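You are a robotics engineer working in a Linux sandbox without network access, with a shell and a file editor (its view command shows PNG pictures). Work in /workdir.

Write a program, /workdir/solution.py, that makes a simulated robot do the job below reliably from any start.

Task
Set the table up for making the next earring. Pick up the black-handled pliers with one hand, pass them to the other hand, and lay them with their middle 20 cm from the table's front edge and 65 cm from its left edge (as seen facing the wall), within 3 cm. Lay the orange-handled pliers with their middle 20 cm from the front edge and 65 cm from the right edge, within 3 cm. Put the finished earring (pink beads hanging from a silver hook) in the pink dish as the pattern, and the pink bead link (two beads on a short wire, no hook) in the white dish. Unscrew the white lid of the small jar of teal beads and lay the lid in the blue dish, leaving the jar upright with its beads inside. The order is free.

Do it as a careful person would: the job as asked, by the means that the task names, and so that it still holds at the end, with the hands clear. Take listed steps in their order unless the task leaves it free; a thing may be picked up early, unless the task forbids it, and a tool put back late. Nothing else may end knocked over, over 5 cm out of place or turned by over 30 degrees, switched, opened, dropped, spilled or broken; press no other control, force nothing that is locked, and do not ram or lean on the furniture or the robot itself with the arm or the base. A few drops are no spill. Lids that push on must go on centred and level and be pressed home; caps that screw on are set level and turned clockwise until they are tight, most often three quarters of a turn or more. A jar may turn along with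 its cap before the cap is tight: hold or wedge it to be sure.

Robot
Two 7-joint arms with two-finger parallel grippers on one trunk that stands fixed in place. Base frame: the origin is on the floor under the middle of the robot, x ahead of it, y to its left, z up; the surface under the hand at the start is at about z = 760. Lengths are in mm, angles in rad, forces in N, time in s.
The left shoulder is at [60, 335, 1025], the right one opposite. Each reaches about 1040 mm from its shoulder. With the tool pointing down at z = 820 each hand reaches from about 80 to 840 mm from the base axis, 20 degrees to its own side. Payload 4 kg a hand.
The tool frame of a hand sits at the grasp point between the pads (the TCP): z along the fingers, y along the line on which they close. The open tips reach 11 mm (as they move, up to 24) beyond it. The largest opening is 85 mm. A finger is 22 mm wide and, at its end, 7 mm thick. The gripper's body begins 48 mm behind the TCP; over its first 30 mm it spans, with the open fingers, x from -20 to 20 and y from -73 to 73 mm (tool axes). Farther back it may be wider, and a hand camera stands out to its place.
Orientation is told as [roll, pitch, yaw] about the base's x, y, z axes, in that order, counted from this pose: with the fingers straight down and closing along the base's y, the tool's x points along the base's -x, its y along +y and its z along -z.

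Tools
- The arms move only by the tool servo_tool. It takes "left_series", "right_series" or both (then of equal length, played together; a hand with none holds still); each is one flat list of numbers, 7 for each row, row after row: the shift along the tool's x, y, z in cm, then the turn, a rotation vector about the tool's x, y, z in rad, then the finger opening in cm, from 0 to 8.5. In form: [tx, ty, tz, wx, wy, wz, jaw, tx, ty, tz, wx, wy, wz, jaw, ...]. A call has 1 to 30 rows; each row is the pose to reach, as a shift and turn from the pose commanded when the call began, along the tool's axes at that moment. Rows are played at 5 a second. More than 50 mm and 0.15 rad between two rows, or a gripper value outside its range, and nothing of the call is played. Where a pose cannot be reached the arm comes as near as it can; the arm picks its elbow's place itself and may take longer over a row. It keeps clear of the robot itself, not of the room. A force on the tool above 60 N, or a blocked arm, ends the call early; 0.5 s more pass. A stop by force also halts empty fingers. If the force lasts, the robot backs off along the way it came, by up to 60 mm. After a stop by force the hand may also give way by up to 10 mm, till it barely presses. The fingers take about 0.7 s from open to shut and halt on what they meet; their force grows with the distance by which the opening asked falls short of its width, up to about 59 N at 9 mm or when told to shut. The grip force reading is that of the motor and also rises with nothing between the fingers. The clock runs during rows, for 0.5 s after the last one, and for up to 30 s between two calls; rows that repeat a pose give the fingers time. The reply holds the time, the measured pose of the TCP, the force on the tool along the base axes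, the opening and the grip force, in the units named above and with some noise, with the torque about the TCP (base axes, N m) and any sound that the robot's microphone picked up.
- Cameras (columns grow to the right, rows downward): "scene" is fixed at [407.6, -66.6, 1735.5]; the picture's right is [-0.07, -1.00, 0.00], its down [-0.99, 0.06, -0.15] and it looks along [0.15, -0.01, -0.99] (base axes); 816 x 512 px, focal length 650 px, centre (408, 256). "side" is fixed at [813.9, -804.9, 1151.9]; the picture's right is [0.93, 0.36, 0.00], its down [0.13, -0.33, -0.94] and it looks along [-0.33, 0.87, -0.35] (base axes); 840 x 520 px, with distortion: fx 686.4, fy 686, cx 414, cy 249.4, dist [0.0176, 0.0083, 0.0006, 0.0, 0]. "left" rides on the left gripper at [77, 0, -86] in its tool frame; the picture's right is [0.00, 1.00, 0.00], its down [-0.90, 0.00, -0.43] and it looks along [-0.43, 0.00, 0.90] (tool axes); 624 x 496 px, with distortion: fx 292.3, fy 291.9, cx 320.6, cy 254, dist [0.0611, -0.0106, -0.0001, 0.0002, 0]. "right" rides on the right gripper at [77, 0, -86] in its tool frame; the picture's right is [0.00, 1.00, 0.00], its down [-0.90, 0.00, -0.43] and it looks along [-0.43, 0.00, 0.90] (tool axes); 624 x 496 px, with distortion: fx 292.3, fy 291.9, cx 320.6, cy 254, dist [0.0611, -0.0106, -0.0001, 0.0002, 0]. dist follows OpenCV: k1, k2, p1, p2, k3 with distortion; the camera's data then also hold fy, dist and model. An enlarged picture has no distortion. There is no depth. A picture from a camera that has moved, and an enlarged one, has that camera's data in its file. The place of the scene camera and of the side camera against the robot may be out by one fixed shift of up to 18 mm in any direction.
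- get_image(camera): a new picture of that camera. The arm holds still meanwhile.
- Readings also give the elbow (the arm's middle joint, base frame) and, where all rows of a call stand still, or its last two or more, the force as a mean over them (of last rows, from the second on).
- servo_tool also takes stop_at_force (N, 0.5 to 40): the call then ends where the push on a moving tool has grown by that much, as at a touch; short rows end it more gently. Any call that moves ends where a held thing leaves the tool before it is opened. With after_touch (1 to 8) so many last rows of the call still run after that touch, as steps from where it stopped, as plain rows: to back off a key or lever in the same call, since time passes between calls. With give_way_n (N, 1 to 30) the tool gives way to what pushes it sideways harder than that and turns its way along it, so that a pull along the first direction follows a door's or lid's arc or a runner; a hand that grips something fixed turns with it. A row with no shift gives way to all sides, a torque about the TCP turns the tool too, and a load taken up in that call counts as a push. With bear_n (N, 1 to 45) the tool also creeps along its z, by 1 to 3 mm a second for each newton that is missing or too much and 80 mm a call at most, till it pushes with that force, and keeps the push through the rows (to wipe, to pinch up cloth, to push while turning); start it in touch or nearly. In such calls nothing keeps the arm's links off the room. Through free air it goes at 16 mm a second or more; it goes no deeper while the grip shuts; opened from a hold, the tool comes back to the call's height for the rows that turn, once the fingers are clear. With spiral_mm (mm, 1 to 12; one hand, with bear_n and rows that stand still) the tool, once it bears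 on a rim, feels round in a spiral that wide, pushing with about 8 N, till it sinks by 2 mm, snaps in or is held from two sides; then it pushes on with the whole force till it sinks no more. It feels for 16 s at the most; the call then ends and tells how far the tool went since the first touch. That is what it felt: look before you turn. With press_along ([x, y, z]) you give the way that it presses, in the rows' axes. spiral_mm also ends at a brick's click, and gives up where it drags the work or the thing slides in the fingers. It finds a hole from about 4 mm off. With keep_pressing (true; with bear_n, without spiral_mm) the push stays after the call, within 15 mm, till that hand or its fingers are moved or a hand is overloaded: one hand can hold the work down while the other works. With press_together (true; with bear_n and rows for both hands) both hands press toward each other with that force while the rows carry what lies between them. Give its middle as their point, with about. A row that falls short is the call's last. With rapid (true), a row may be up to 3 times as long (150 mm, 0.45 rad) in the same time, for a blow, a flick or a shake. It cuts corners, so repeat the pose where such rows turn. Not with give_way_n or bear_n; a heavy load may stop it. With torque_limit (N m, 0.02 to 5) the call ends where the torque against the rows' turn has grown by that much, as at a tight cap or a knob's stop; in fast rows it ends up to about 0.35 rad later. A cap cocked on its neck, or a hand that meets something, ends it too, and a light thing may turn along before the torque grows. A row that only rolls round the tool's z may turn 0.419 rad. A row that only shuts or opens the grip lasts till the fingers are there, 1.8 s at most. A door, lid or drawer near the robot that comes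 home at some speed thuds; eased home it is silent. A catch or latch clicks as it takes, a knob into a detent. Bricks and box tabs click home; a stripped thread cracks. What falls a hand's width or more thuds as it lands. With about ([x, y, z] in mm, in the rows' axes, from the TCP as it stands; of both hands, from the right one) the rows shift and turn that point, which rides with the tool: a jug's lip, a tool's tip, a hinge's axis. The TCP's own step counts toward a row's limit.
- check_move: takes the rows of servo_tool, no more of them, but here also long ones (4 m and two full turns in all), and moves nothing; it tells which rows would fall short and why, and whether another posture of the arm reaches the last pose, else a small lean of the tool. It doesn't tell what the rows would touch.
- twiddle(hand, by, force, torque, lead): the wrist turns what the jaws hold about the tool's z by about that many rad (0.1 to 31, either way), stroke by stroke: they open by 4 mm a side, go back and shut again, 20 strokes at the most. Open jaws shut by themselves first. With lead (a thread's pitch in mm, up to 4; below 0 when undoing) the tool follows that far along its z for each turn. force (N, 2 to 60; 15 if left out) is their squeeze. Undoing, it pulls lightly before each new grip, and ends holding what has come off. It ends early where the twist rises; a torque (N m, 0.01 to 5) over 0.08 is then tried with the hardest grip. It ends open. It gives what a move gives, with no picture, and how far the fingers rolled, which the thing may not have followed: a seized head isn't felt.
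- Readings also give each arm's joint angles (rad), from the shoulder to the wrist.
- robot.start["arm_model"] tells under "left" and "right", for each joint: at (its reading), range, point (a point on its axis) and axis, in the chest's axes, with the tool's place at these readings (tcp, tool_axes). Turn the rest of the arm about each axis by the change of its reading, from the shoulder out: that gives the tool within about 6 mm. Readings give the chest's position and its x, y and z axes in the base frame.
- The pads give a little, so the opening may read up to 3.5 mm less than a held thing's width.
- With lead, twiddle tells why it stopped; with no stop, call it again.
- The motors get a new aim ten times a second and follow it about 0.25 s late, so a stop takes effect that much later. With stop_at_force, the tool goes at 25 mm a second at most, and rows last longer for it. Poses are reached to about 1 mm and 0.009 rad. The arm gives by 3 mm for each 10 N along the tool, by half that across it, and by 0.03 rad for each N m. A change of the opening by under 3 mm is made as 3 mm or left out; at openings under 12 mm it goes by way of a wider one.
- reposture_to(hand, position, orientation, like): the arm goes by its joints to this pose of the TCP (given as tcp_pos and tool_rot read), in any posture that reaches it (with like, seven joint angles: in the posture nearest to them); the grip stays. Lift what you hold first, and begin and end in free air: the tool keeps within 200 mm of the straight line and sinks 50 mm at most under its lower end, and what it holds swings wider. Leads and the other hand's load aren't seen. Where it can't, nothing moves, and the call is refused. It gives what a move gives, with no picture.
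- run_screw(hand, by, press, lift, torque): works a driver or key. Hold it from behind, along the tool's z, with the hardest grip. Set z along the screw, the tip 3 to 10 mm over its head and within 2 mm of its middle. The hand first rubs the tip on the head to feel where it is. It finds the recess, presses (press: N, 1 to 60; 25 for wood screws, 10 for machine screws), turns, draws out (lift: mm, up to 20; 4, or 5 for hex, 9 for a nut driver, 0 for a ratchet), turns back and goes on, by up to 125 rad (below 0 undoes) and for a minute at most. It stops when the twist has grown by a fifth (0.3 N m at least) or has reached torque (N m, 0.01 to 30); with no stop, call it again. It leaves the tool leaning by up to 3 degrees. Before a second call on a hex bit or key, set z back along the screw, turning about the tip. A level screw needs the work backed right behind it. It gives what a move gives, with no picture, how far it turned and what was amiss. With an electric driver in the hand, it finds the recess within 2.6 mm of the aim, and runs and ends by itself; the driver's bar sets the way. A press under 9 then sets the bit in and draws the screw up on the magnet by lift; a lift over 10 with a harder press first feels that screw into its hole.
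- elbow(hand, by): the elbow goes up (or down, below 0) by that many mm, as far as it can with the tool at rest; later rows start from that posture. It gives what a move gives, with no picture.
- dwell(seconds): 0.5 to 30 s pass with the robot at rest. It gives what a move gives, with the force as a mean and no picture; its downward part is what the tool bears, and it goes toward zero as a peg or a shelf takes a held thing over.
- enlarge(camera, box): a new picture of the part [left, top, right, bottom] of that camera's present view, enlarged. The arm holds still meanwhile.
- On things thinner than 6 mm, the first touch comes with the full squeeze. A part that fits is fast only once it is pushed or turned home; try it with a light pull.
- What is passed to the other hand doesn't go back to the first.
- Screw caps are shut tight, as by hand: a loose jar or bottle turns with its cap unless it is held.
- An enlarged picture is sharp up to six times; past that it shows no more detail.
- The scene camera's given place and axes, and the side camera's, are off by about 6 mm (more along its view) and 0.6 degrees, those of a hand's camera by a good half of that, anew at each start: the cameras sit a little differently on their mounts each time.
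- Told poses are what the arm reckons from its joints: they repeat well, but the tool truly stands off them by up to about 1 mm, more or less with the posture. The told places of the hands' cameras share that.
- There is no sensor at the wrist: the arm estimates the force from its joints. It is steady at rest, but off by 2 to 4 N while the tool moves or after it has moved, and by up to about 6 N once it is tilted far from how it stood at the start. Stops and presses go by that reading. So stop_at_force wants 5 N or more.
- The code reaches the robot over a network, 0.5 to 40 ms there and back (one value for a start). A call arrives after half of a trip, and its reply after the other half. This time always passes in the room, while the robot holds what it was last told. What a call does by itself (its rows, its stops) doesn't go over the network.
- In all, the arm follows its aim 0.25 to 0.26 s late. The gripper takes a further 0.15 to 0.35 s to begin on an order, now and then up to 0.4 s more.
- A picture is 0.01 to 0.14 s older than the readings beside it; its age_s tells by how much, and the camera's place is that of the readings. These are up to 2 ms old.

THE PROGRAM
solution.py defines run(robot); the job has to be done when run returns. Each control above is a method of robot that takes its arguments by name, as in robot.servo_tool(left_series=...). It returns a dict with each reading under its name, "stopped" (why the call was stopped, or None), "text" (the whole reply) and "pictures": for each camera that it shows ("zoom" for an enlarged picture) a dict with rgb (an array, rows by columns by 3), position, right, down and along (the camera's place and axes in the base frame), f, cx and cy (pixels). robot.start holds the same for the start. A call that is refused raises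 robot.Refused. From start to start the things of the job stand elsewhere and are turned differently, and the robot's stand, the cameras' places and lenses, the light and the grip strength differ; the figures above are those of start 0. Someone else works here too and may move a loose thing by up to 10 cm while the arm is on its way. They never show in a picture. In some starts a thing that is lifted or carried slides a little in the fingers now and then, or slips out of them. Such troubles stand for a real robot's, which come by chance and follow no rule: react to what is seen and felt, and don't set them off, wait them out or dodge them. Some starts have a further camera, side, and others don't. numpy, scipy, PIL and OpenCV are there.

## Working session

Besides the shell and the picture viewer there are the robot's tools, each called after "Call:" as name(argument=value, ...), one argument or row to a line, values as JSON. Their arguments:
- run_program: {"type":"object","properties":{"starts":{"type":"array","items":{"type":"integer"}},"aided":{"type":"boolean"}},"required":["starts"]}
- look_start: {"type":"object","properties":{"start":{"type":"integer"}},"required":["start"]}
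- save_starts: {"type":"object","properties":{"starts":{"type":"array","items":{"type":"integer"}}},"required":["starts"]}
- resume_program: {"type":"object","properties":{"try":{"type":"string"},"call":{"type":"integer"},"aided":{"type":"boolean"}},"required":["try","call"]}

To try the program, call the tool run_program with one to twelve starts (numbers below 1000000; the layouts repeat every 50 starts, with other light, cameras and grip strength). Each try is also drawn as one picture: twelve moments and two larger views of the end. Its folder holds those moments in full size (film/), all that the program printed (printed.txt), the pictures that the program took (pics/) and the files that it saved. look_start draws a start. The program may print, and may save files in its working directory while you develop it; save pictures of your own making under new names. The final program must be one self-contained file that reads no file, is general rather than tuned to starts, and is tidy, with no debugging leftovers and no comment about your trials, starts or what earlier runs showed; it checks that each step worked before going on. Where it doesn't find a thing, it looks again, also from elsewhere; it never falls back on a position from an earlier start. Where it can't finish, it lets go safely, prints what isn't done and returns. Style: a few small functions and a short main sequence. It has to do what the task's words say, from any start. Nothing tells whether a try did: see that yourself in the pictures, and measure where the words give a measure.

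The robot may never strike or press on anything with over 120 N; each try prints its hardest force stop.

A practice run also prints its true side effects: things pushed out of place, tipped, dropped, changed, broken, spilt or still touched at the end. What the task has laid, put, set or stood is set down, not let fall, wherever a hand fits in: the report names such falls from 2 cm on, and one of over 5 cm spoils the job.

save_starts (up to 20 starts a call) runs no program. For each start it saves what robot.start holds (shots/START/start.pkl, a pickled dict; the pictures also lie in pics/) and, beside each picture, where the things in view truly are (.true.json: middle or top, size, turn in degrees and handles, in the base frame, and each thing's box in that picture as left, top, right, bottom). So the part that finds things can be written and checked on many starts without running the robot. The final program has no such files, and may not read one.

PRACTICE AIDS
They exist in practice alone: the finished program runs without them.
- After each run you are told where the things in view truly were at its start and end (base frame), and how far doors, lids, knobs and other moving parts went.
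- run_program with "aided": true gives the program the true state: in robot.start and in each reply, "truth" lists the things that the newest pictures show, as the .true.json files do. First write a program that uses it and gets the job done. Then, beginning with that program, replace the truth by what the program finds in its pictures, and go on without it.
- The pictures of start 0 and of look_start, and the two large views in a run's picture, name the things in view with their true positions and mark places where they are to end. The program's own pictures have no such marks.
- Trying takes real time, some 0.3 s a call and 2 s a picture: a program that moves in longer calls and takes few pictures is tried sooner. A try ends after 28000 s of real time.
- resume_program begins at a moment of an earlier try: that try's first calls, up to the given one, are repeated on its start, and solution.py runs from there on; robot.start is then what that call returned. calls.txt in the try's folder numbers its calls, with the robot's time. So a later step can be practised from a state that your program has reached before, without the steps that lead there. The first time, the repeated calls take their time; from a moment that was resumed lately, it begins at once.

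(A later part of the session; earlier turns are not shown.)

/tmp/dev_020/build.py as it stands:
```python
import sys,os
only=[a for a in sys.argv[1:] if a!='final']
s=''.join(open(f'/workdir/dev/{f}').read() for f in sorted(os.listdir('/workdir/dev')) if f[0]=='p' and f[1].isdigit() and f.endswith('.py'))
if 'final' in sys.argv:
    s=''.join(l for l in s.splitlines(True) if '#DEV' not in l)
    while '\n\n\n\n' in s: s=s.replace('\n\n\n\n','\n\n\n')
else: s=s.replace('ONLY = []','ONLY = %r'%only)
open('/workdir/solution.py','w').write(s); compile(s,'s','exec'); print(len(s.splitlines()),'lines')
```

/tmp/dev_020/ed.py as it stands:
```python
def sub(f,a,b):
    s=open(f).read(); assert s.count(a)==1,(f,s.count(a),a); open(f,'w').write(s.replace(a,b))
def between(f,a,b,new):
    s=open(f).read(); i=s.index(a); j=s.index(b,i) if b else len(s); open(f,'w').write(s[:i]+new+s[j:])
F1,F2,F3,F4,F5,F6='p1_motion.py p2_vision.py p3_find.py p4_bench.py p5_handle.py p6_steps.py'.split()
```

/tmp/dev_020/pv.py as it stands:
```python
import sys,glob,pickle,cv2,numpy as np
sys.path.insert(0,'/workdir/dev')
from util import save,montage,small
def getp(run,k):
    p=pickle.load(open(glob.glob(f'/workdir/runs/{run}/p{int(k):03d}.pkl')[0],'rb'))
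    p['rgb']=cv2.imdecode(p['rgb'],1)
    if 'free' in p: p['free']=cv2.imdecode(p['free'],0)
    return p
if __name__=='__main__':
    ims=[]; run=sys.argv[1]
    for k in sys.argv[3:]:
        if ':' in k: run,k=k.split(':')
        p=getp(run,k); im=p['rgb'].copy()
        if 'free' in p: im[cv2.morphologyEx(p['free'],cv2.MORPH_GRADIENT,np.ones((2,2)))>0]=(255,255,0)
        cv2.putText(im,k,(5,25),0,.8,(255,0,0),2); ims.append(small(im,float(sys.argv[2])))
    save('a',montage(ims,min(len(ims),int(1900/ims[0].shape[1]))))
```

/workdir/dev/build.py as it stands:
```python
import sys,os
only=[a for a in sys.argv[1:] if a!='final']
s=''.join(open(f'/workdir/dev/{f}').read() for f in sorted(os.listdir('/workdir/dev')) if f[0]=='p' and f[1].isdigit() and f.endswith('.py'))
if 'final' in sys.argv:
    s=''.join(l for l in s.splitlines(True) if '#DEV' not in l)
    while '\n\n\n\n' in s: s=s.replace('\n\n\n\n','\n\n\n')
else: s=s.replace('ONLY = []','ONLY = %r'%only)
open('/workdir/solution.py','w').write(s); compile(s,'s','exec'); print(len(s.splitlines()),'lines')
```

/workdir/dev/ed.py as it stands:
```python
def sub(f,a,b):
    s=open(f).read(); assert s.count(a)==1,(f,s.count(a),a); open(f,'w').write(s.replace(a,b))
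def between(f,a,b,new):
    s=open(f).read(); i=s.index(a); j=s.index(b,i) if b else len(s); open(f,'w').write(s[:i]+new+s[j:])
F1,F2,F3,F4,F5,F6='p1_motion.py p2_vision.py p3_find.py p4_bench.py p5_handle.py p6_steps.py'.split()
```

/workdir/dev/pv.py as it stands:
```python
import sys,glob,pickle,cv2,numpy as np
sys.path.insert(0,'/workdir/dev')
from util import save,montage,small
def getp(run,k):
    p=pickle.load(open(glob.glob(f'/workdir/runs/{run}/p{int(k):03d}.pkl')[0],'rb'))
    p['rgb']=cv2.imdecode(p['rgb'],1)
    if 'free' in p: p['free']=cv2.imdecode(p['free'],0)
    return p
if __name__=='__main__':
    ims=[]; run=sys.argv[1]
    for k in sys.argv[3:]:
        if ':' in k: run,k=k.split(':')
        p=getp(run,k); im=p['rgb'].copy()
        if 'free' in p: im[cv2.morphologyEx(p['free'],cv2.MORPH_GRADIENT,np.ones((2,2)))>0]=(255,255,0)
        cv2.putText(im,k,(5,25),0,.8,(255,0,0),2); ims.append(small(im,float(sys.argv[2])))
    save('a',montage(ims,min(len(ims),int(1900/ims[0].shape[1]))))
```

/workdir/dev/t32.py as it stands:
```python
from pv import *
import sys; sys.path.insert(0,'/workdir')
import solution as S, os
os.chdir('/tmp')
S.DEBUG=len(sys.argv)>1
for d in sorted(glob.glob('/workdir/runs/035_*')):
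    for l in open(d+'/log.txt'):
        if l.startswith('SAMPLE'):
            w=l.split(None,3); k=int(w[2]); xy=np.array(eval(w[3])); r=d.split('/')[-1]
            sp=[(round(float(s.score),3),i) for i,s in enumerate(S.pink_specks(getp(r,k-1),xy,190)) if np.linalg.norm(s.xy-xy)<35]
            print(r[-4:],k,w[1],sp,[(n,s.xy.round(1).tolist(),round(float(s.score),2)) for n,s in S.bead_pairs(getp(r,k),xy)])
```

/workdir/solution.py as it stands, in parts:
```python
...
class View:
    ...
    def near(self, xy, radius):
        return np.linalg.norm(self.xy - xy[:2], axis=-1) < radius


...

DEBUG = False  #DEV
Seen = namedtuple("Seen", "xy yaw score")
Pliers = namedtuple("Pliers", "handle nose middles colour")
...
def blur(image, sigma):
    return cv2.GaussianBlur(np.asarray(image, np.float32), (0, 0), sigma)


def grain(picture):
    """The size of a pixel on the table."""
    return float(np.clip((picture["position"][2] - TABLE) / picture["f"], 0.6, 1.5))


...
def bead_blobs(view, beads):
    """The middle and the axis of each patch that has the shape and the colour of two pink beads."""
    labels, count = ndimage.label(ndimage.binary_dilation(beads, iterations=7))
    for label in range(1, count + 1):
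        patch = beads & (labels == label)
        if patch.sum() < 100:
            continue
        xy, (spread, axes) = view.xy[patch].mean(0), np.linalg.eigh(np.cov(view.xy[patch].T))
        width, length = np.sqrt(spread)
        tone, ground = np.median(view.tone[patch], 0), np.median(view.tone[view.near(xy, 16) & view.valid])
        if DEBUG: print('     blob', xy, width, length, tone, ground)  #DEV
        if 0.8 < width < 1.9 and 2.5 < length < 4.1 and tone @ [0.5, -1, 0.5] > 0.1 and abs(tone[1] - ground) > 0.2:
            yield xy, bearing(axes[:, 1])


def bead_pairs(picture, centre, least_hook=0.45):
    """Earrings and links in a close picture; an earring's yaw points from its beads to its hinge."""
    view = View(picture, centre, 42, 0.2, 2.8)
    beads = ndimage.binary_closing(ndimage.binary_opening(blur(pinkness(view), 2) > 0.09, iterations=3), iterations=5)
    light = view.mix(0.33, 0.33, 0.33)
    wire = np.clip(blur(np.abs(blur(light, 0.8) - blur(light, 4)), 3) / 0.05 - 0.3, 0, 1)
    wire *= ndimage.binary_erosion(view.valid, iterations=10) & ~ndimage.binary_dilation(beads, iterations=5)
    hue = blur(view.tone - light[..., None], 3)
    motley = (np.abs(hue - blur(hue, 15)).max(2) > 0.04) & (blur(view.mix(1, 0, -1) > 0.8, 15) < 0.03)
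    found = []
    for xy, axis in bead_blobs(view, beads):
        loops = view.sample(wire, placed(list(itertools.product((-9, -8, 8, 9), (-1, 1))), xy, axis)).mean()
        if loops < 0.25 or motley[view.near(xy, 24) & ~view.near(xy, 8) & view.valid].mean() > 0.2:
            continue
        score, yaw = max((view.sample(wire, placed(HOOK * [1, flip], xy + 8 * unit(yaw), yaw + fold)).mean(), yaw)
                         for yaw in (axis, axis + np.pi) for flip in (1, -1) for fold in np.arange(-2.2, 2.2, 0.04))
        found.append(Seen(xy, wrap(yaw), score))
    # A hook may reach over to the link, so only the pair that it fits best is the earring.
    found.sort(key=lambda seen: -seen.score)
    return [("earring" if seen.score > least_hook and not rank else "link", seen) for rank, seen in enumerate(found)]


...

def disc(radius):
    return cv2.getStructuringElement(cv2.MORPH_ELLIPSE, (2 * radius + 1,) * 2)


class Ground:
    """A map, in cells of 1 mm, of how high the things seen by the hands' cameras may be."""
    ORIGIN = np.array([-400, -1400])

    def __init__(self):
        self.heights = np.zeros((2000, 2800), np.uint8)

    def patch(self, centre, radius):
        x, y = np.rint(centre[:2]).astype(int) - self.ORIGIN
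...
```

View /workdir/view/a.png

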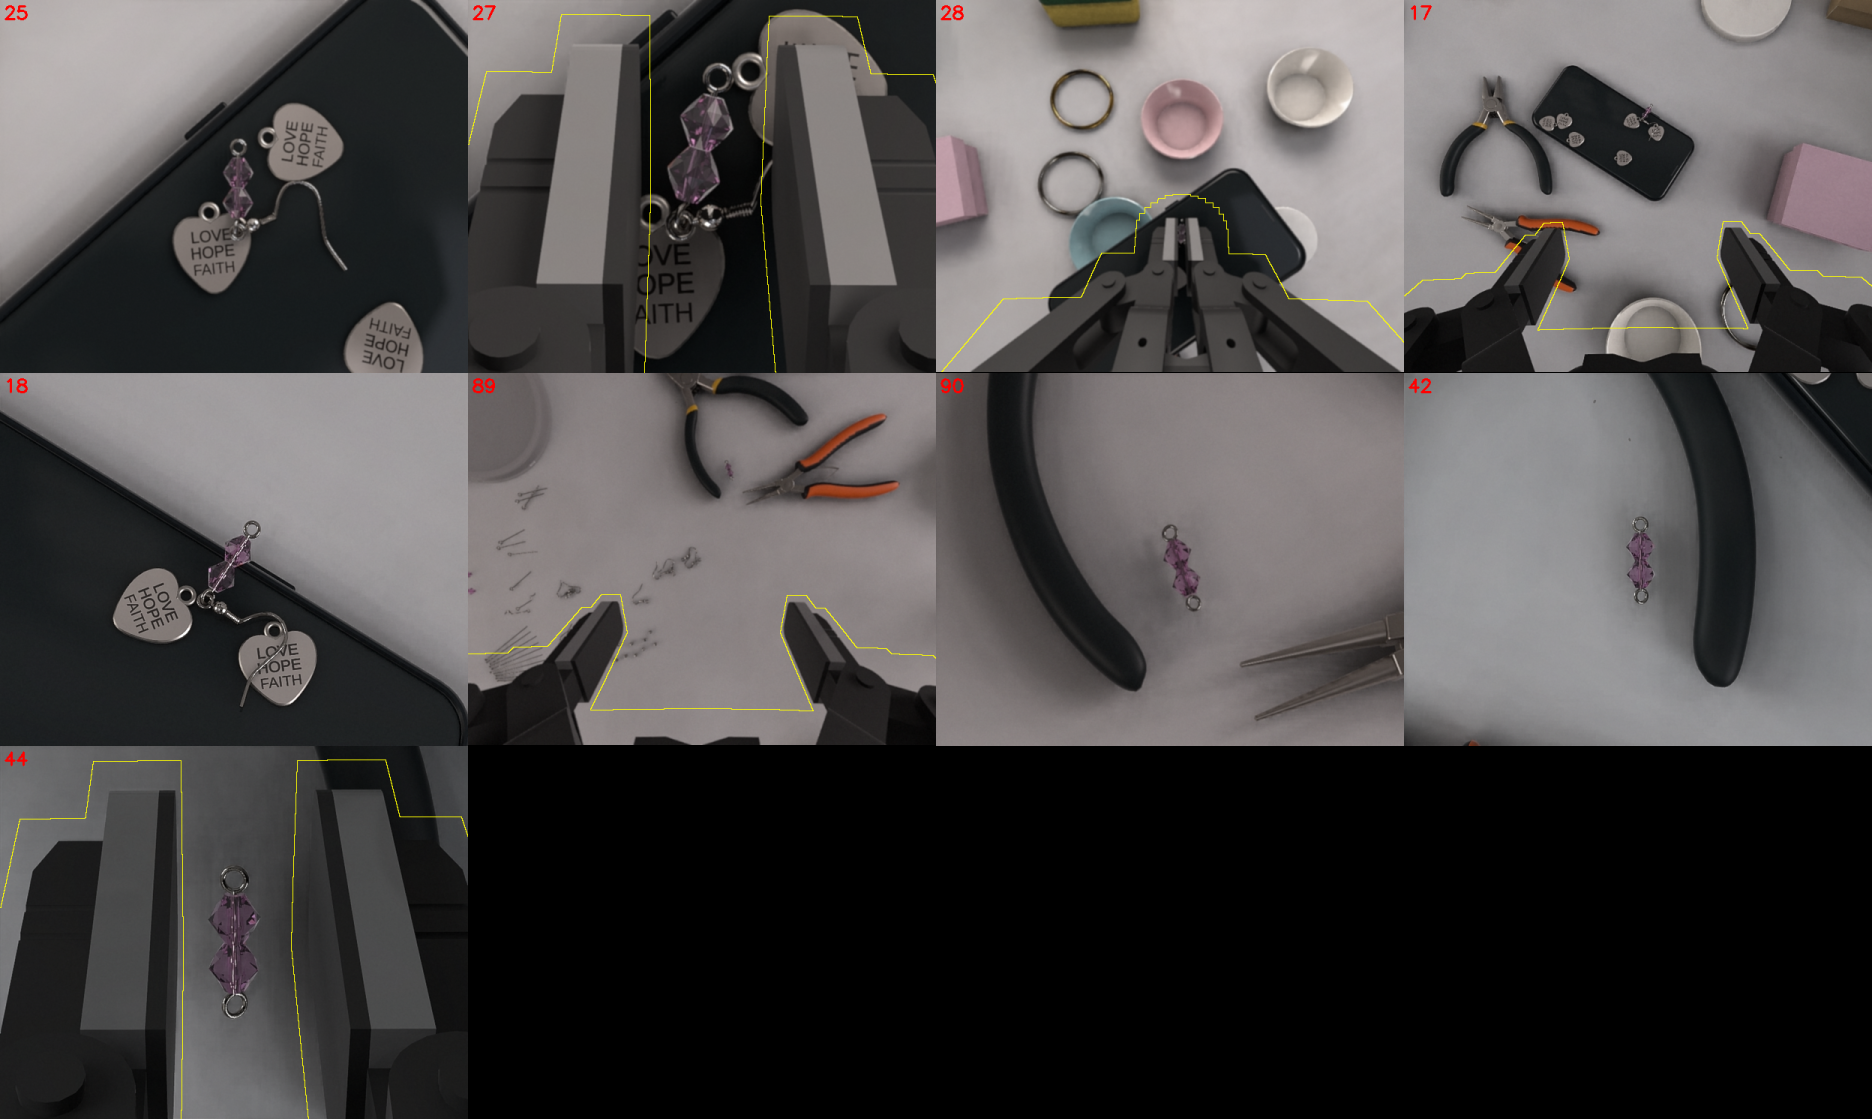

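```bash
cd /workdir/dev; cat > e3.py <<'E'
from ed import *
sub(F3,'''        tone, ground = np.median(view.tone[patch], 0), np.median(view.tone[view.near(xy, 16) & view.valid])
        if DEBUG: print('     blob', xy, width, length, tone, ground)  #DEV
''','''        if DEBUG: print('     blob', xy, width, length, np.median(view.tone[patch], 0))  #DEV
''')
sub(F3,"tone @ [0.5, -1, 0.5] > 0.1 and abs(tone[1] - ground) > 0.2:","np.median(view.tone[patch], 0) @ [0.5, -1, 0.5] > 0.1:")
sub(F3,'''    wire = np.clip(blur(np.abs(blur(light, 0.8) - blur(light, 4)), 3) / 0.05 - 0.3, 0, 1)
''','''    thin = [cv2.morphologyEx(blur(light, 0.8), way, disc(4)) for way in (cv2.MORPH_TOPHAT, cv2.MORPH_BLACKHAT)]
    wire = np.clip(blur(np.maximum(*thin), 3) / WA - WB, 0, 1)
''')
sub(F3,'''def grain(''','''def disc(radius):
    return cv2.getStructuringElement(cv2.MORPH_ELLIPSE, (2 * radius + 1,) * 2)


def grain(''')
between(F4,"def disc","class Ground","")
sub(F3,"DEBUG = False  #DEV\n","DEBUG = False; WA, WB = 0.08, 0.4  #DEV\n")
sub(F3,'''        if loops < 0.25 or''','''        if DEBUG: print('     loops', loops, motley[view.near(xy, 24) & ~view.near(xy, 8) & view.valid].mean())  #DEV
        if loops < 0.25 or''')
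E
python e3.py; python build.py; cat > t34.py <<'E'
from pv import *
import sys; sys.path.insert(0,'/workdir'); sys.path.insert(0,'/tmp')
import solution as S, old_solution as O, os
from multiprocessing import Pool
os.chdir('/tmp')
def work(f):
    r=f.split('/')[-2]; k=int(f.split('/')[-1][1:-4]); p=getp(r,k)
    if not 600<p['f']<2000 or 'free' not in p: return
    ray=np.array(p['along'])+(312-p['cx'])/p['f']*np.array(p['right'])+(248-p['cy'])/p['f']*np.array(p['down'])
    if p['position'][2]<930: return
    xy=(p['position']+ray*(763-p['position'][2])/ray[2])[:2]
    try: a,b=[[(n,s.xy.round().tolist(),round(np.degrees(s.yaw)),round(float(s.score),2)) for n,s in M.bead_pairs(p,xy)] for M in (O,S)]
    except Exception as e: return
    return r,k,a,b
fs=sorted(f for a in sys.argv[1:] for f in glob.glob(f'/workdir/runs/{a}/p*.pkl'))
with Pool(os.cpu_count()) as P: res=[x for x in P.map(work,fs,chunksize=10) if x]
pickle.dump(res,open('/tmp/res.pkl','wb'))
print(len(res),sum(bool(x[2]) for x in res))
for x in res:
    if [(a[0],a[1],a[0]=='earring' and a[2]) for a in x[2]]!=[(a[0],a[1],a[0]=='earring' and a[2]) for a in x[3]]: print(*x)
for kind in ('earring','link'):
  for j in (2,3):
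    print(kind,np.percentile([x[j][0][3] for x in res if x[2] and x[3] and x[2][0][0]==kind],[0,2,10,50,90,98,100]))
E
time timeout 550 python t34.py "034*" "022_start1429" "026_start1257" "026_start17*"; python t32.py | cut -c1-100
```

```text
1441 lines
373 215
022_start1429 32 [('link', [806.0, 349.0], 90, 0.41), ('link', [806.0, 364.0], 107, 0.37)] []
026_start1257 37 [('earring', [935.0, 325.0], 126, 0.55)] [('link', [935.0, 325.0], -54, 0.33)]
026_start1257 39 [('earring', [935.0, 325.0], 121, 0.7)] [('link', [935.0, 325.0], 121, 0.43)]
026_start1257 41 [('earring', [934.0, 325.0], 119, 0.57)] [('link', [934.0, 325.0], -61, 0.35)]
026_start1257 43 [('earring', [935.0, 325.0], 121, 0.68)] [('link', [935.0, 325.0], 121, 0.43)]
026_start1257 45 [('earring', [935.0, 325.0], 120, 0.57)] [('link', [935.0, 325.0], -60, 0.34)]
026_start1257 50 [('earring', [935.0, 325.0], -56, 0.58)] [('link', [935.0, 325.0], -56, 0.35)]
026_start1257 52 [('earring', [935.0, 325.0], 120, 0.67)] [('link', [935.0, 325.0], 120, 0.38)]
026_start1257 60 [('earring', [935.0, 325.0], 120, 0.69)] [('link', [935.0, 325.0], 120, 0.41)]
026_start1257 90 [('earring', [935.0, 325.0], 121, 0.7)] [('link', [935.0, 325.0], 121, 0.42)]
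026_start1257 92 [('earring', [934.0, 325.0], 120, 0.59)] [('link', [934.0, 325.0], -60, 0.35)]
026_start1257 94 [('earring', [935.0, 325.0], 121, 0.69)] [('link', [935.0, 325.0], 121, 0.43)]
026_start1257 96 [('earring', [935.0, 325.0], 120, 0.59)] [('link', [935.0, 325.0], 120, 0.35)]
026_start1257 98 [('earring', [935.0, 325.0], 121, 0.7)] [('link', [935.0, 325.0], 121, 0.43)]
026_start1257 100 [('earring', [935.0, 325.0], 120, 0.58)] [('link', [935.0, 325.0], -60, 0.35)]
026_start1257 102 [('earring', [935.0, 325.0], 120, 0.68)] [('link', [935.0, 325.0], 120, 0.4)]
026_start1257 104 [('earring', [935.0, 325.0], 120, 0.58)] [('link', [935.0, 325.0], -60, 0.35)]
026_start1257 106 [('earring', [936.0, 325.0], 121, 0.7)] [('link', [936.0, 325.0], 121, 0.42)]
026_start1257 108 [('earring', [935.0, 325.0], 120, 0.58)] [('link', [935.0, 325.0], -60, 0.35)]
026_start1257 110 [('earring', [935.0, 325.0], 121, 0.71)] [('link', [935.0, 325.0], 121, 0.44)]
026_start1257 112 [('earring', [934.0, 325.0], 120, 0.57)] [('link', [934.0, 325.0], -60, 0.35)]
026_start1257 114 [('earring', [935.0, 325.0], 120, 0.69)] [('link', [935.0, 325.0], 120, 0.42)]
026_start1257 116 [('earring', [935.0, 325.0], 120, 0.59)] [('link', [935.0, 325.0], -60, 0.34)]
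026_start1763 29 [('link', [510.0, -232.0], 124, 0.04)] []
026_start1763 56 [('link', [510.0, -232.0], 124, 0.03)] []
034_start809 147 [('link', [911.0, 361.0], -117, 0.44), ('link', [904.0, 346.0], 67, 0.29)] [('link', [904.0, 346.0], -113, 0.13)]
earring [0.55 0.57 0.59 0.94 0.99 1.   1.  ]
earring [0.33 0.34 0.35 0.82 0.96 0.98 1.  ]
link [0.01 0.01 0.01 0.02 0.1  0.21 0.44]
link [0.   0.   0.   0.   0.01 0.03 0.29]
2104 25 link [(0.144, 0)] [('earring', [769.8, -9.3], 0.88)]
2104 27 link [(0.148, 0)] [('earring', [769.9, -7.4], 0.88)]
2104 29 link [(0.139, 0)] [('earring', [770.9, -5.5], 0.83)]
2104 31 link [(0.116, 0)] [('earring', [770.4, -4.8], 0.71)]
2104 33 earring [(0.106, 1)] [('earring', [791.4, -113.5], 0.98)]
2104 35 earring [(0.108, 1)] [('earring', [791.2, -113.5], 1.0)]
2104 37 earring [(0.115, 1)] [('earring', [793.0, -106.5], 0.97)]
2104 39 earring [(0.103, 1)] [('earring', [792.9, -106.8], 0.98)]
2112 25 link [(0.139, 0)] [('earring', [820.4, -58.4], 0.81)]
2112 27 link [(0.142, 0)] [('earring', [820.4, -57.2], 0.81)]
2112 29 link [(0.149, 0)] [('earring', [820.4, -56.8], 0.78)]
2112 31 link [(0.13, 1)] [('earring', [819.7, -55.4], 0.68)]
2112 33 earring [(0.125, 1)] [('earring', [825.3, -148.0], 1.0)]
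2112 35 earring [(0.143, 1)] [('earring', [825.3, -148.0], 1.0)]
2112 37 earring [(0.126, 1)] [('earring', [826.0, -144.5], 1.0)]
2112 39 earring [(0.119, 1)] [('earring', [825.5, -144.4], 1.0)]
2118 25 earring [(0.122, 1)] [('earring', [833.3, -7.8], 0.96)]
2118 27 earring [(0.131, 0)] [('earring', [832.8, -7.0], 0.95)]
2118 29 earring [(0.114, 0)] [('earring', [833.6, -7.4], 0.94)]
2118 31 earring [(0.121, 0)] [('earring', [833.7, -7.1], 0.9)]
2118 33 link [(0.093, 1)] [('earring', [894.7, -93.9], 0.71)]
2118 35 link [(0.094, 1), (0.04, 2)] [('earring', [894.8, -93.7], 0.73)]
2118 37 link [(0.085, 1)] [('earring', [895.7, -90.7], 0.6)]
2118 39 link [(0.118, 1)] [('earring', [895.4, -90.9], 0.6)]
2134 28 earring [(0.116, 1)] [('earring', [726.9, -55.4], 0.88)]
2134 30 earring [(0.108, 1)] [('earring', [726.6, -55.7], 0.96)]
2134 32 earring [(0.111, 1)] [('earring', [728.4, -55.2], 0.96)]
2134 34 earring [(0.108, 0)] [('earring', [728.8, -55.5], 0.94)]
2134 36 link [(0.095, 1)] [('earring', [763.3, -168.2], 0.79)]
2134 38 link [(0.13, 0)] [('earring', [763.5, -168.4], 0.76)]
2134 40 link [(0.134, 0)] [('link', [765.6, -165.6], 0.38)]
2134 42 link [(0.137, 0)] [('link', [765.7, -165.5], 0.37)]
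2139 25 link [(0.109, 1)] [('earring', [788.9, -8.4], 0.76)]
2139 27 link [(0.111, 1)] [('earring', [789.0, -9.0], 0.72)]
2139 29 link [(0.104, 1)] [('earring', [790.5, -9.2], 0.67)]
2139 31 link [(0.124, 1)] [('earring', [790.6, -9.1], 0.66)]
2139 33 earring [(0.152, 0)] [('earring', [818.7, -77.5], 1.0)]
2139 35 earring [(0.147, 0)] [('earring', [818.8, -77.7], 1.0)]
2139 37 earring [(0.157, 0)] [('earring', [820.4, -76.8], 1.0)]
2139 39 earring [(0.158, 0)] [('earring', [820.2, -76.3], 0.89)]
real	1m11.:00s
user	2m5.577s
sys	0m13.407s
```

```bash
cd /workdir/dev; cat > t35.py <<'E'
from pv import *
import sys; sys.path.insert(0,'/workdir')
import solution as S, os
os.chdir('/tmp')
cases=[('026_start1257',37),('026_start1257',39),('026_start1763',29),('026_start1763',56),('022_start1429',32),('034_start809',147),('036_start2239',18),('036_start2239',90),('036_start2231',42),('035_start2139',25),('035_start2134',36),('036_start2234',25)]
for r,k in cases:
    p=getp(r,k)
    ray=np.array(p['along'])+(312-p['cx'])/p['f']*np.array(p['right'])+(248-p['cy'])/p['f']*np.array(p['down'])
    xy=(p['position']+ray*(763-p['position'][2])/ray[2])[:2]
    out=[]
    for S.WA,S.WB in ((.08,.4),(.055,.4),(.045,.5),(.04,.7)):
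        out.append([(n[0],round(np.degrees(s.yaw)),round(float(s.score),2)) for n,s in S.bead_pairs(p,xy)])
    print(r,k,*out)
E
python t35.py; python pv.py 026_start1257 0.6 37 026_start1763:29 022_start1429:32 034_start809:147 035_start2134:36
```

```text
026_start1257 37 [('l', -54, 0.33)] [('l', 126, 0.39)] [('l', 126, 0.41)] [('l', 126, 0.39)]
026_start1257 39 [('l', 121, 0.43)] [('e', 121, 0.59)] [('e', 121, 0.61)] [('e', 121, 0.6)]
026_start1763 29 [] [('l', -56, 0.0)] [('l', -56, 0.0)] [('l', -56, 0.0)]
026_start1763 56 [] [('l', -56, 0.01)] [('l', -56, 0.01)] [('l', -56, 0.0)]
022_start1429 32 [] [] [] []
034_start809 147 [('l', -113, 0.13)] [('l', -113, 0.2)] [('l', -113, 0.22)] [('l', -113, 0.2)]
036_start2239 18 [('e', 166, 1.0)] [('e', 166, 1.0)] [('e', 166, 1.0)] [('e', 166, 1.0)]
036_start2239 90 [('l', 179, 0.3)] [('l', 179, 0.33)] [('l', 179, 0.34)] [('l', 179, 0.34)]
036_start2231 42 [('l', 33, 0.39)] [('l', -147, 0.44)] [('l', -147, 0.45)] [('l', -147, 0.44)]
035_start2139 25 [('e', -85, 0.76)] [('e', -85, 0.84)] [('e', -85, 0.85)] [('e', -85, 0.83)]
035_start2134 36 [('e', 129, 0.55)] [('e', -51, 0.66)] [('e', 129, 0.76)] [('e', 129, 0.71)]
036_start2234 25 [('e', 124, 0.99)] [('e', 124, 1.0)] [('e', 124, 1.0)] [('e', 124, 1.0)]
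```

View /workdir/view/a.png

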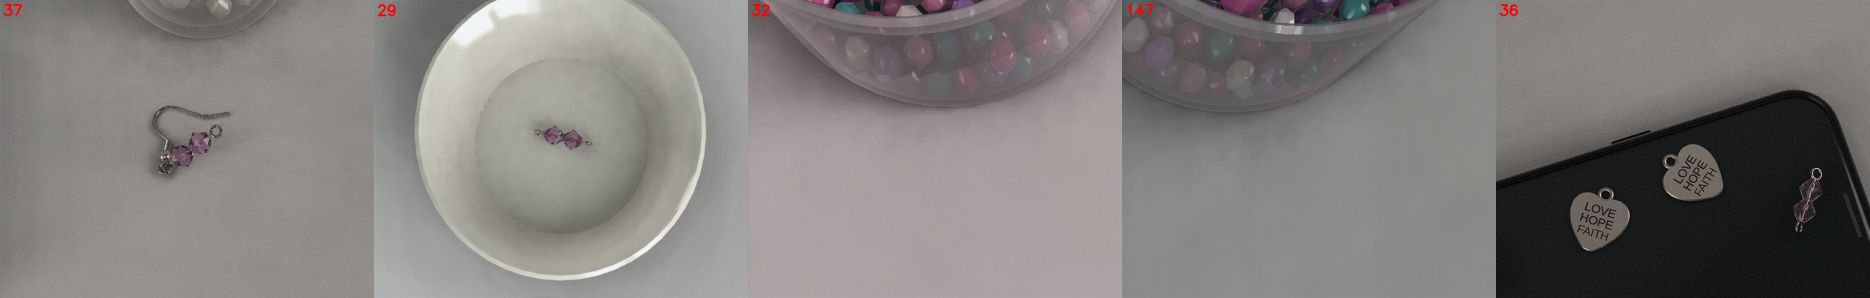

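```bash
cd /workdir/dev; cat > e3.py <<'E'
from ed import *
sub(F3,"DEBUG = False; WA, WB = 0.08, 0.4  #DEV\n","DEBUG = False; STAT = []  #DEV\n")
sub(F3,"/ WA - WB","/ 0.045 - 0.5")
sub(F3,"        if DEBUG: print('     loops', loops, motley[view.near(xy, 24) & ~view.near(xy, 8) & view.valid].mean())  #DEV\n","        STAT.append((round(float(loops), 2), round(float(motley[view.near(xy, 24) & ~view.near(xy, 8) & view.valid].mean()), 2)))  #DEV\n")
E
python e3.py; python build.py; cat > t36.py <<'E'
from pv import *
import sys; sys.path.insert(0,'/workdir'); sys.path.insert(0,'/tmp')
import solution as S, os
from multiprocessing import Pool
os.chdir('/tmp')
def work(f):
    r=f.split('/')[-2]; k=int(f.split('/')[-1][1:-4]); p=getp(r,k)
    if not 600<p['f']<2000 or 'free' not in p: return
    ray=np.array(p['along'])+(312-p['cx'])/p['f']*np.array(p['right'])+(248-p['cy'])/p['f']*np.array(p['down'])
    if p['position'][2]<930: return
    xy=(p['position']+ray*(763-p['position'][2])/ray[2])[:2]
    S.STAT.clear()
    try: b=[(n,s.xy.round().tolist(),round(np.degrees(s.yaw)),round(float(s.score),2)) for n,s in S.bead_pairs(p,xy)]
    except Exception as e: return
    return r,k,list(S.STAT),b
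fs=sorted(f for a in sys.argv[1:] for f in glob.glob(f'/workdir/runs/{a}/p*.pkl'))
with Pool(os.cpu_count()) as P: res=[x for x in P.map(work,fs,chunksize=10) if x]
pickle.dump(res,open('/tmp/res.pkl','wb'))
print(len(res),sum(bool(x[3]) for x in res))
for x in res:
    if any(l<0.45 and m<0.3 or 0.08<m<0.3 for l,m in x[2]) or any(0.2<b[3]<0.75 for b in x[3]) and '1257' not in x[0]: print(*x)
E
time timeout 570 python t36.py "034*" "035*" "036*" "022*" "026*" "030*" | cut -c1-150
```

```text
1441 lines
1108 683
022_start1257 55 [(0.34, 0.2), (0.17, 0.25)] []
022_start1318 13 [(0.56, 0.0)] [('earring', [673.0, 41.0], -141, 0.66)]
022_start1318 21 [(1.0, 0.0)] [('earring', [830.0, -172.0], 136, 0.65)]
022_start1429 19 [(0.01, 0.09)] []
022_start1429 28 [(0.43, 0.24)] []
022_start1429 32 [(0.07, 0.11), (0.2, 0.14)] []
022_start1429 110 [(0.25, 0.27)] []
022_start1429 137 [(0.0, 0.0)] []
022_start1485 13 [(0.03, 0.2), (0.0, 0.08)] []
022_start1485 14 [(0.03, 0.22)] []
022_start1485 15 [(0.0, 0.21)] []
022_start1538 13 [(0.88, 0.0)] [('earring', [618.0, 60.0], -142, 0.66)]
022_start262 13 [(0.44, 0.0)] [('link', [596.0, 54.0], 160, 0.4)]
022_start919 13 [(0.02, 0.29)] []
022_start919 14 [(0.02, 0.29)] []
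022_start919 15 [(0.06, 0.29)] []
026_start1763 29 [(0.43, 0.0)] [('link', [510.0, -232.0], -56, 0.0)]
026_start1814 13 [(1.0, 0.0)] [('earring', [610.0, 88.0], -166, 0.62)]
026_start1814 21 [(1.0, 0.0)] [('earring', [724.0, -166.0], 148, 0.6)]
026_start2130 13 [(0.01, 0.23)] []
026_start2130 14 [(0.08, 0.24)] []
026_start2130 64 [(0.63, 0.0)] [('earring', [728.0, -170.0], 138, 0.74)]
030_start107 19 [(0.94, 0.0)] [('earring', [896.0, 270.0], -58, 0.7)]
030_start107 43 [(1.0, 0.14)] [('earring', [896.0, 204.0], 100, 1.0)]
030_start107 45 [(1.0, 0.14)] [('earring', [896.0, 204.0], 101, 1.0)]
030_start107 47 [(1.0, 0.14)] [('earring', [896.0, 204.0], 103, 0.97)]
030_start107 51 [(1.0, 0.14)] [('earring', [896.0, 204.0], 102, 1.0)]
030_start107 53 [(1.0, 0.14)] [('earring', [896.0, 205.0], 103, 0.99)]
030_start107 57 [(1.0, 0.12)] [('earring', [896.0, 204.0], 102, 1.0)]
030_start107 59 [(1.0, 0.12)] [('earring', [896.0, 205.0], 103, 1.0)]
030_start107 64 [(1.0, 0.1)] [('earring', [897.0, 205.0], 102, 1.0)]
030_start107 66 [(1.0, 0.11)] [('earring', [897.0, 205.0], 103, 1.0)]
030_start107 70 [(1.0, 0.09)] [('earring', [896.0, 205.0], 102, 1.0)]
030_start107 72 [(1.0, 0.1)] [('earring', [896.0, 204.0], 103, 1.0)]
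030_start2 13 [(0.32, 0.26)] []
030_start2 15 [(0.15, 0.25)] []
030_start57 12 [(0.96, 0.0)] [('earring', [897.0, 269.0], -57, 0.7)]
030_start57 20 [(0.83, 0.0)] [('earring', [910.0, 249.0], -81, 0.45)]
030_start57 26 [(0.89, 0.0)] [('earring', [694.0, -101.0], -17, 0.54)]
030_start7 18 [(0.99, 0.0)] [('earring', [898.0, 270.0], -42, 0.58)]
030_start7 20 [(0.71, 0.0)] [('earring', [898.0, 271.0], -40, 0.6)]
030_start7 24 [(0.99, 0.0)] [('earring', [905.0, 271.0], -33, 0.57)]
030_start7 26 [(0.72, 0.0)] [('earring', [905.0, 272.0], -30, 0.49)]
030_start7 30 [(0.9, 0.0)] [('earring', [912.0, 275.0], -26, 0.69)]
030_start7 32 [(0.61, 0.0)] [('earring', [911.0, 275.0], -25, 0.7)]
030_start7 44 [(1.0, 0.0)] [('link', [915.0, 273.0], -36, 0.41)]
030_start7 48 [(1.0, 0.0)] [('earring', [915.0, 272.0], -40, 0.73)]
030_start7 50 [(1.0, 0.0)] [('link', [915.0, 273.0], -41, 0.43)]
030_start7 55 [(1.0, 0.0)] [('earring', [918.0, 271.0], -47, 0.73)]
030_start7 57 [(0.77, 0.0)] [('link', [917.0, 272.0], -45, 0.38)]
030_start7 63 [(1.0, 0.0)] [('link', [919.0, 271.0], -42, 0.42)]
030_start7 69 [(0.99, 0.0)] [('link', [919.0, 270.0], -43, 0.43)]
034_start1604 13 [(0.0, 0.27)] []
034_start1604 14 [(0.0, 0.27)] []
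034_start2012 13 [(0.9, 0.0)] [('earring', [593.0, 56.0], 158, 0.6)]
034_start2018 13 [(0.71, 0.0)] [('earring', [671.0, 40.0], -141, 0.69)]
034_start2018 23 [(0.94, 0.0)] [('earring', [824.0, -171.0], 135, 0.65)]
034_start2018 55 [(1.0, 0.0)] [('earring', [826.0, -174.0], 134, 0.63)]
034_start2034 13 [(0.34, 0.23)] []
034_start809 84 [(0.43, 0.14)] [('link', [921.0, 324.0], -54, 0.21)]
034_start809 85 [(0.34, 0.14)] [('link', [922.0, 324.0], -54, 0.21)]
034_start809 147 [(0.42, 0.18), (0.2, 0.11)] [('link', [904.0, 346.0], -113, 0.22)]
035_start2104 25 [(1.0, 0.1)] [('earring', [770.0, -9.0], 130, 0.97)]
035_start2104 27 [(1.0, 0.1)] [('earring', [770.0, -7.0], 130, 0.97)]
035_start2104 29 [(1.0, 0.1)] [('earring', [771.0, -5.0], 129, 0.92)]
035_start2104 31 [(1.0, 0.11)] [('earring', [770.0, -5.0], 130, 0.77)]
035_start2112 25 [(1.0, 0.1)] [('earring', [820.0, -58.0], 141, 0.95)]
035_start2112 27 [(1.0, 0.1)] [('earring', [820.0, -57.0], 142, 0.92)]
035_start2112 29 [(1.0, 0.09)] [('earring', [820.0, -57.0], 142, 0.86)]
035_start2112 31 [(1.0, 0.09)] [('earring', [820.0, -55.0], 141, 0.77)]
035_start2118 37 [(0.99, 0.06)] [('earring', [896.0, -91.0], 3, 0.7)]
035_start2118 39 [(1.0, 0.06)] [('earring', [895.0, -91.0], 2, 0.7)]
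035_start2134 40 [(1.0, 0.01)] [('link', [766.0, -166.0], -51, 0.39)]
035_start2134 42 [(1.0, 0.01)] [('link', [766.0, -165.0], -51, 0.39)]
035_start2139 25 [(0.97, 0.12)] [('earring', [789.0, -8.0], -85, 0.85)]
035_start2139 27 [(0.93, 0.12)] [('earring', [789.0, -9.0], -85, 0.83)]
035_start2139 29 [(0.98, 0.13)] [('earring', [791.0, -9.0], -86, 0.77)]
035_start2139 31 [(0.96, 0.13)] [('earring', [791.0, -9.0], -86, 0.72)]
035_start2139 33 [(1.0, 0.15)] [('earring', [819.0, -78.0], -171, 1.0)]
035_start2139 35 [(1.0, 0.14)] [('earring', [819.0, -78.0], -171, 1.0)]
035_start2139 37 [(1.0, 0.15)] [('earring', [820.0, -77.0], -172, 1.0)]
035_start2139 39 [(1.0, 0.14)] [('earring', [820.0, -76.0], -172, 0.96)]
036_start2204 35 [(1.0, 0.02)] [('earring', [739.0, -89.0], -63, 0.6)]
036_start2212 13 [(0.5, 0.0)] [('link', [593.0, 54.0], 156, 0.37)]
036_start2212 31 [(1.0, 0.0)] [('earring', [777.0, -218.0], 162, 0.71)]
036_start2212 41 [(1.0, 0.04)] [('earring', [800.0, -136.0], -145, 0.74)]
036_start2212 43 [(0.98, 0.05)] [('earring', [798.0, -136.0], -145, 0.74)]
036_start2218 13 [(0.0, 0.24)] []
036_start2218 14 [(0.68, 0.0)] [('earring', [670.0, 39.0], -140, 0.63)]
036_start2218 36 [(1.0, 0.0)] [('earring', [829.0, -165.0], 157, 0.59)]
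036_start2231 38 [(0.97, 0.02)] [('earring', [807.0, -37.0], -148, 0.58)]
036_start2231 40 [(1.0, 0.0)] [('earring', [807.0, -37.0], -147, 0.52)]
036_start2231 42 [(0.98, 0.0)] [('link', [806.0, -37.0], -147, 0.45)]
036_start2231 46 [(0.97, 0.0)] [('earring', [806.0, -37.0], 33, 0.56)]
036_start2231 48 [(0.99, 0.0)] [('earring', [806.0, -37.0], 33, 0.55)]
036_start2231 52 [(0.98, 0.0)] [('earring', [806.0, -36.0], 34, 0.66)]
036_start2231 54 [(0.97, 0.0)] [('earring', [807.0, -37.0], -147, 0.59)]
036_start2231 58 [(1.0, 0.0)] [('earring', [806.0, -36.0], 33, 0.65)]
036_start2231 60 [(1.0, 0.0)] [('earring', [807.0, -37.0], 33, 0.65)]
036_start2231 64 [(0.79, 0.01)] [('earring', [827.0, -29.0], -112, 0.55)]
036_start2231 66 [(0.88, 0.02)] [('earring', [827.0, -30.0], -112, 0.54)]
036_start2231 70 [(0.83, 0.01)] [('earring', [827.0, -29.0], -112, 0.63)]
036_start2231 72 [(0.87, 0.02)] [('earring', [827.0, -30.0], -112, 0.65)]
036_start2231 76 [(0.88, 0.01)] [('earring', [827.0, -30.0], -112, 0.52)]
036_start2231 78 [(0.9, 0.02)] [('earring', [827.0, -30.0], -112, 0.6)]
036_start2234 13 [(0.25, 0.21)] []
036_start2234 15 [(0.0, 0.25)] []
036_start2234 25 [(1.0, 0.13)] [('earring', [789.0, -131.0], 124, 1.0)]
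036_start2234 30 [(0.94, 0.01)] [('earring', [537.0, -287.0], -137, 0.47)]
036_start2239 39 [(0.22, 0.14), (0.06, 0.79), (0.24, 0.74), (0.0, 0.59)] []
036_start2239 40 [(0.27, 0.55), (0.23, 0.1)] []
036_start2239 90 [(1.0, 0.0)] [('link', [731.0, 58.0], 179, 0.34)]
036_start2239 93 [(1.0, 0.0)] [('link', [732.0, 58.0], 179, 0.32)]
036_start2239 102 [(1.0, 0.0)] [('link', [733.0, 58.0], 177, 0.29)]
036_start2239 106 [(0.23, 0.15), (0.11, 0.78), (0.49, 0.76), (0.25, 0.74), (0.0, 0.6)] []
036_start2239 107 [(0.19, 0.11)] []
036_start2239 110 [(1.0, 0.0)] [('link', [733.0, 58.0], 180, 0.35)]
036_start2239 113 [(1.0, 0.0)] [('link', [732.0, 59.0], 179, 0.31)]
036_start2239 115 [(1.0, 0.0)] [('link', [732.0, 58.0], 179, 0.33)]
036_start2239 129 [(0.0, 0.18)] []
036_start2239 136 [(1.0, 0.0)] [('link', [733.0, 61.0], 179, 0.37)]
036_start2239 139 [(1.0, 0.0)] [('earring', [733.0, 60.0], 179, 0.58)]
036_start2239 142 [(1.0, 0.01)] [('link', [733.0, 59.0], 179, 0.36)]
036_start2239 144 [(1.0, 0.0)] [('link', [733.0, 60.0], 180, 0.41)]
real	2m15.677s
user	3m39.191s
sys	0m27.272s
```

```bash
cd /workdir/dev; cat > e3.py <<'E'
from ed import *
between(F3,"    thin = [","    wire *=",'''    broad = ndimage.median_filter(ndimage.median_filter(light, (15, 1)), (1, 15))
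    wire = np.clip(blur(np.abs(blur(light - broad, 0.8)), 3) / 0.045 - 0.35, 0, 1)
''')
E
python e3.py; python build.py; sed -i "s/    if any(l<0.45.*/    if any(0.2<l<0.55 and m<0.3 or 0.16<m<0.3 and l>.5 for l,m in x[2]) or any(0.25<b[3]<0.62 for b in x[3]) and '026_start1257' not in x[0]: print(*x)/" t36.py
time timeout 570 python t36.py "034*" "035*" "036*" "022*" "026*" "030*" | cut -c1-150
```

```text
1441 lines
1108 683
022_start1257 25 [(1.0, 0.0)] [('earring', [902.0, 230.0], -174, 0.5)]
022_start1257 27 [(1.0, 0.0)] [('link', [902.0, 230.0], -172, 0.39)]
022_start1257 30 [(1.0, 0.0)] [('link', [902.0, 230.0], -173, 0.42)]
022_start1257 42 [(0.99, 0.0)] [('link', [902.0, 230.0], -173, 0.45)]
022_start1257 54 [(1.0, 0.0)] [('link', [903.0, 230.0], -169, 0.3)]
022_start1257 55 [(0.24, 0.2), (0.21, 0.25)] []
022_start1257 57 [(0.99, 0.0)] [('link', [902.0, 230.0], -173, 0.43)]
022_start1257 69 [(1.0, 0.0)] [('link', [902.0, 230.0], -173, 0.43)]
022_start1257 78 [(1.0, 0.0)] [('link', [902.0, 230.0], -169, 0.3)]
022_start1257 81 [(1.0, 0.0)] [('link', [902.0, 230.0], -173, 0.42)]
022_start1257 87 [(1.0, 0.0)] [('link', [902.0, 230.0], 176, 0.41)]
022_start1257 94 [(0.98, 0.0)] [('link', [902.0, 230.0], -173, 0.42)]
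022_start1372 12 [(0.5, 0.0), (1.0, 0.0)] [('link', [725.0, 158.0], 137, 0.2), ('link', [744.0, 194.0], -156, 0.02)]
022_start1429 28 [(0.37, 0.24)] []
022_start1429 32 [(0.08, 0.11), (0.22, 0.14)] []
022_start1429 110 [(0.25, 0.27)] []
022_start262 13 [(0.44, 0.0)] [('link', [596.0, 54.0], 160, 0.38)]
026_start1763 29 [(0.51, 0.0)] [('link', [510.0, -232.0], -56, 0.01)]
026_start1814 21 [(1.0, 0.0)] [('earring', [724.0, -166.0], 148, 0.6)]
026_start2130 30 [(0.49, 0.0)] [('earring', [728.0, -171.0], 144, 0.92)]
026_start2130 64 [(0.54, 0.0)] [('earring', [728.0, -170.0], 138, 0.7)]
030_start2 13 [(0.3, 0.26)] []
030_start57 20 [(0.77, 0.0)] [('earring', [910.0, 249.0], -81, 0.48)]
030_start57 26 [(0.88, 0.0)] [('earring', [694.0, -101.0], -17, 0.55)]
030_start7 24 [(0.98, 0.0)] [('earring', [905.0, 271.0], -33, 0.61)]
030_start7 26 [(0.72, 0.0)] [('earring', [905.0, 272.0], -30, 0.53)]
030_start7 44 [(1.0, 0.0)] [('link', [915.0, 273.0], -36, 0.44)]
030_start7 50 [(0.99, 0.0)] [('link', [915.0, 273.0], -41, 0.45)]
030_start7 57 [(0.82, 0.0)] [('link', [917.0, 272.0], -45, 0.37)]
030_start7 63 [(0.97, 0.0)] [('link', [919.0, 271.0], -42, 0.44)]
030_start7 69 [(0.99, 0.0)] [('earring', [919.0, 270.0], -43, 0.46)]
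034_start2018 23 [(0.97, 0.0)] [('earring', [824.0, -171.0], 135, 0.57)]
034_start2018 55 [(1.0, 0.0)] [('earring', [826.0, -174.0], 134, 0.61)]
034_start2029 34 [(0.5, 0.0)] [('link', [631.0, -108.0], -45, 0.01)]
034_start2034 13 [(0.35, 0.23)] []
034_start809 84 [(0.44, 0.14)] [('link', [921.0, 324.0], -54, 0.18)]
034_start809 85 [(0.37, 0.14)] [('link', [922.0, 324.0], -54, 0.2)]
034_start809 147 [(0.47, 0.18), (0.23, 0.11)] [('link', [904.0, 346.0], 67, 0.22)]
035_start2134 36 [(1.0, 0.0)] [('earring', [763.0, -168.0], 129, 0.52)]
035_start2134 38 [(1.0, 0.0)] [('earring', [763.0, -168.0], 129, 0.51)]
035_start2134 40 [(1.0, 0.01)] [('link', [766.0, -166.0], -51, 0.38)]
035_start2134 42 [(1.0, 0.01)] [('link', [766.0, -165.0], -51, 0.39)]
036_start2204 35 [(1.0, 0.02)] [('earring', [739.0, -89.0], -63, 0.59)]
036_start2212 13 [(0.5, 0.0)] [('link', [593.0, 54.0], 156, 0.4)]
036_start2218 36 [(1.0, 0.0)] [('earring', [829.0, -165.0], 157, 0.61)]
036_start2231 38 [(0.95, 0.02)] [('link', [807.0, -37.0], 32, 0.35)]
036_start2231 40 [(1.0, 0.0)] [('earring', [807.0, -37.0], 33, 0.48)]
036_start2231 42 [(0.99, 0.0)] [('link', [806.0, -37.0], -147, 0.41)]
036_start2231 46 [(0.99, 0.0)] [('earring', [806.0, -37.0], 33, 0.48)]
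036_start2231 48 [(0.99, 0.0)] [('earring', [806.0, -37.0], -147, 0.47)]
036_start2231 52 [(1.0, 0.0)] [('earring', [806.0, -36.0], 34, 0.54)]
036_start2231 54 [(0.99, 0.0)] [('earring', [807.0, -37.0], -147, 0.51)]
036_start2231 60 [(1.0, 0.0)] [('earring', [807.0, -37.0], -147, 0.6)]
036_start2231 64 [(0.72, 0.01)] [('earring', [827.0, -29.0], -112, 0.48)]
036_start2231 66 [(0.87, 0.02)] [('earring', [827.0, -30.0], -112, 0.48)]
036_start2231 70 [(0.81, 0.01)] [('earring', [827.0, -29.0], -112, 0.56)]
036_start2231 72 [(0.86, 0.02)] [('earring', [827.0, -30.0], -112, 0.59)]
036_start2231 76 [(0.87, 0.01)] [('link', [827.0, -30.0], 68, 0.39)]
036_start2231 78 [(0.87, 0.02)] [('earring', [827.0, -30.0], -112, 0.52)]
036_start2234 13 [(0.25, 0.21)] []
036_start2234 30 [(0.95, 0.01)] [('earring', [537.0, -287.0], -137, 0.47)]
036_start2239 90 [(1.0, 0.0)] [('link', [731.0, 58.0], 179, 0.34)]
036_start2239 93 [(1.0, 0.0)] [('link', [732.0, 58.0], 179, 0.32)]
036_start2239 102 [(1.0, 0.0)] [('link', [733.0, 58.0], 177, 0.3)]
036_start2239 110 [(1.0, 0.0)] [('link', [733.0, 58.0], 180, 0.36)]
036_start2239 113 [(1.0, 0.0)] [('link', [732.0, 59.0], 179, 0.3)]
036_start2239 115 [(1.0, 0.0)] [('link', [732.0, 58.0], 179, 0.33)]
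036_start2239 136 [(1.0, 0.0)] [('link', [733.0, 61.0], 179, 0.36)]
036_start2239 139 [(1.0, 0.0)] [('earring', [733.0, 60.0], 179, 0.56)]
036_start2239 142 [(1.0, 0.01)] [('link', [733.0, 59.0], 179, 0.35)]
036_start2239 144 [(1.0, 0.0)] [('link', [733.0, 60.0], 180, 0.35)]
real	2m48.453s
user	4m51.854s
sys	0m25.531s
```

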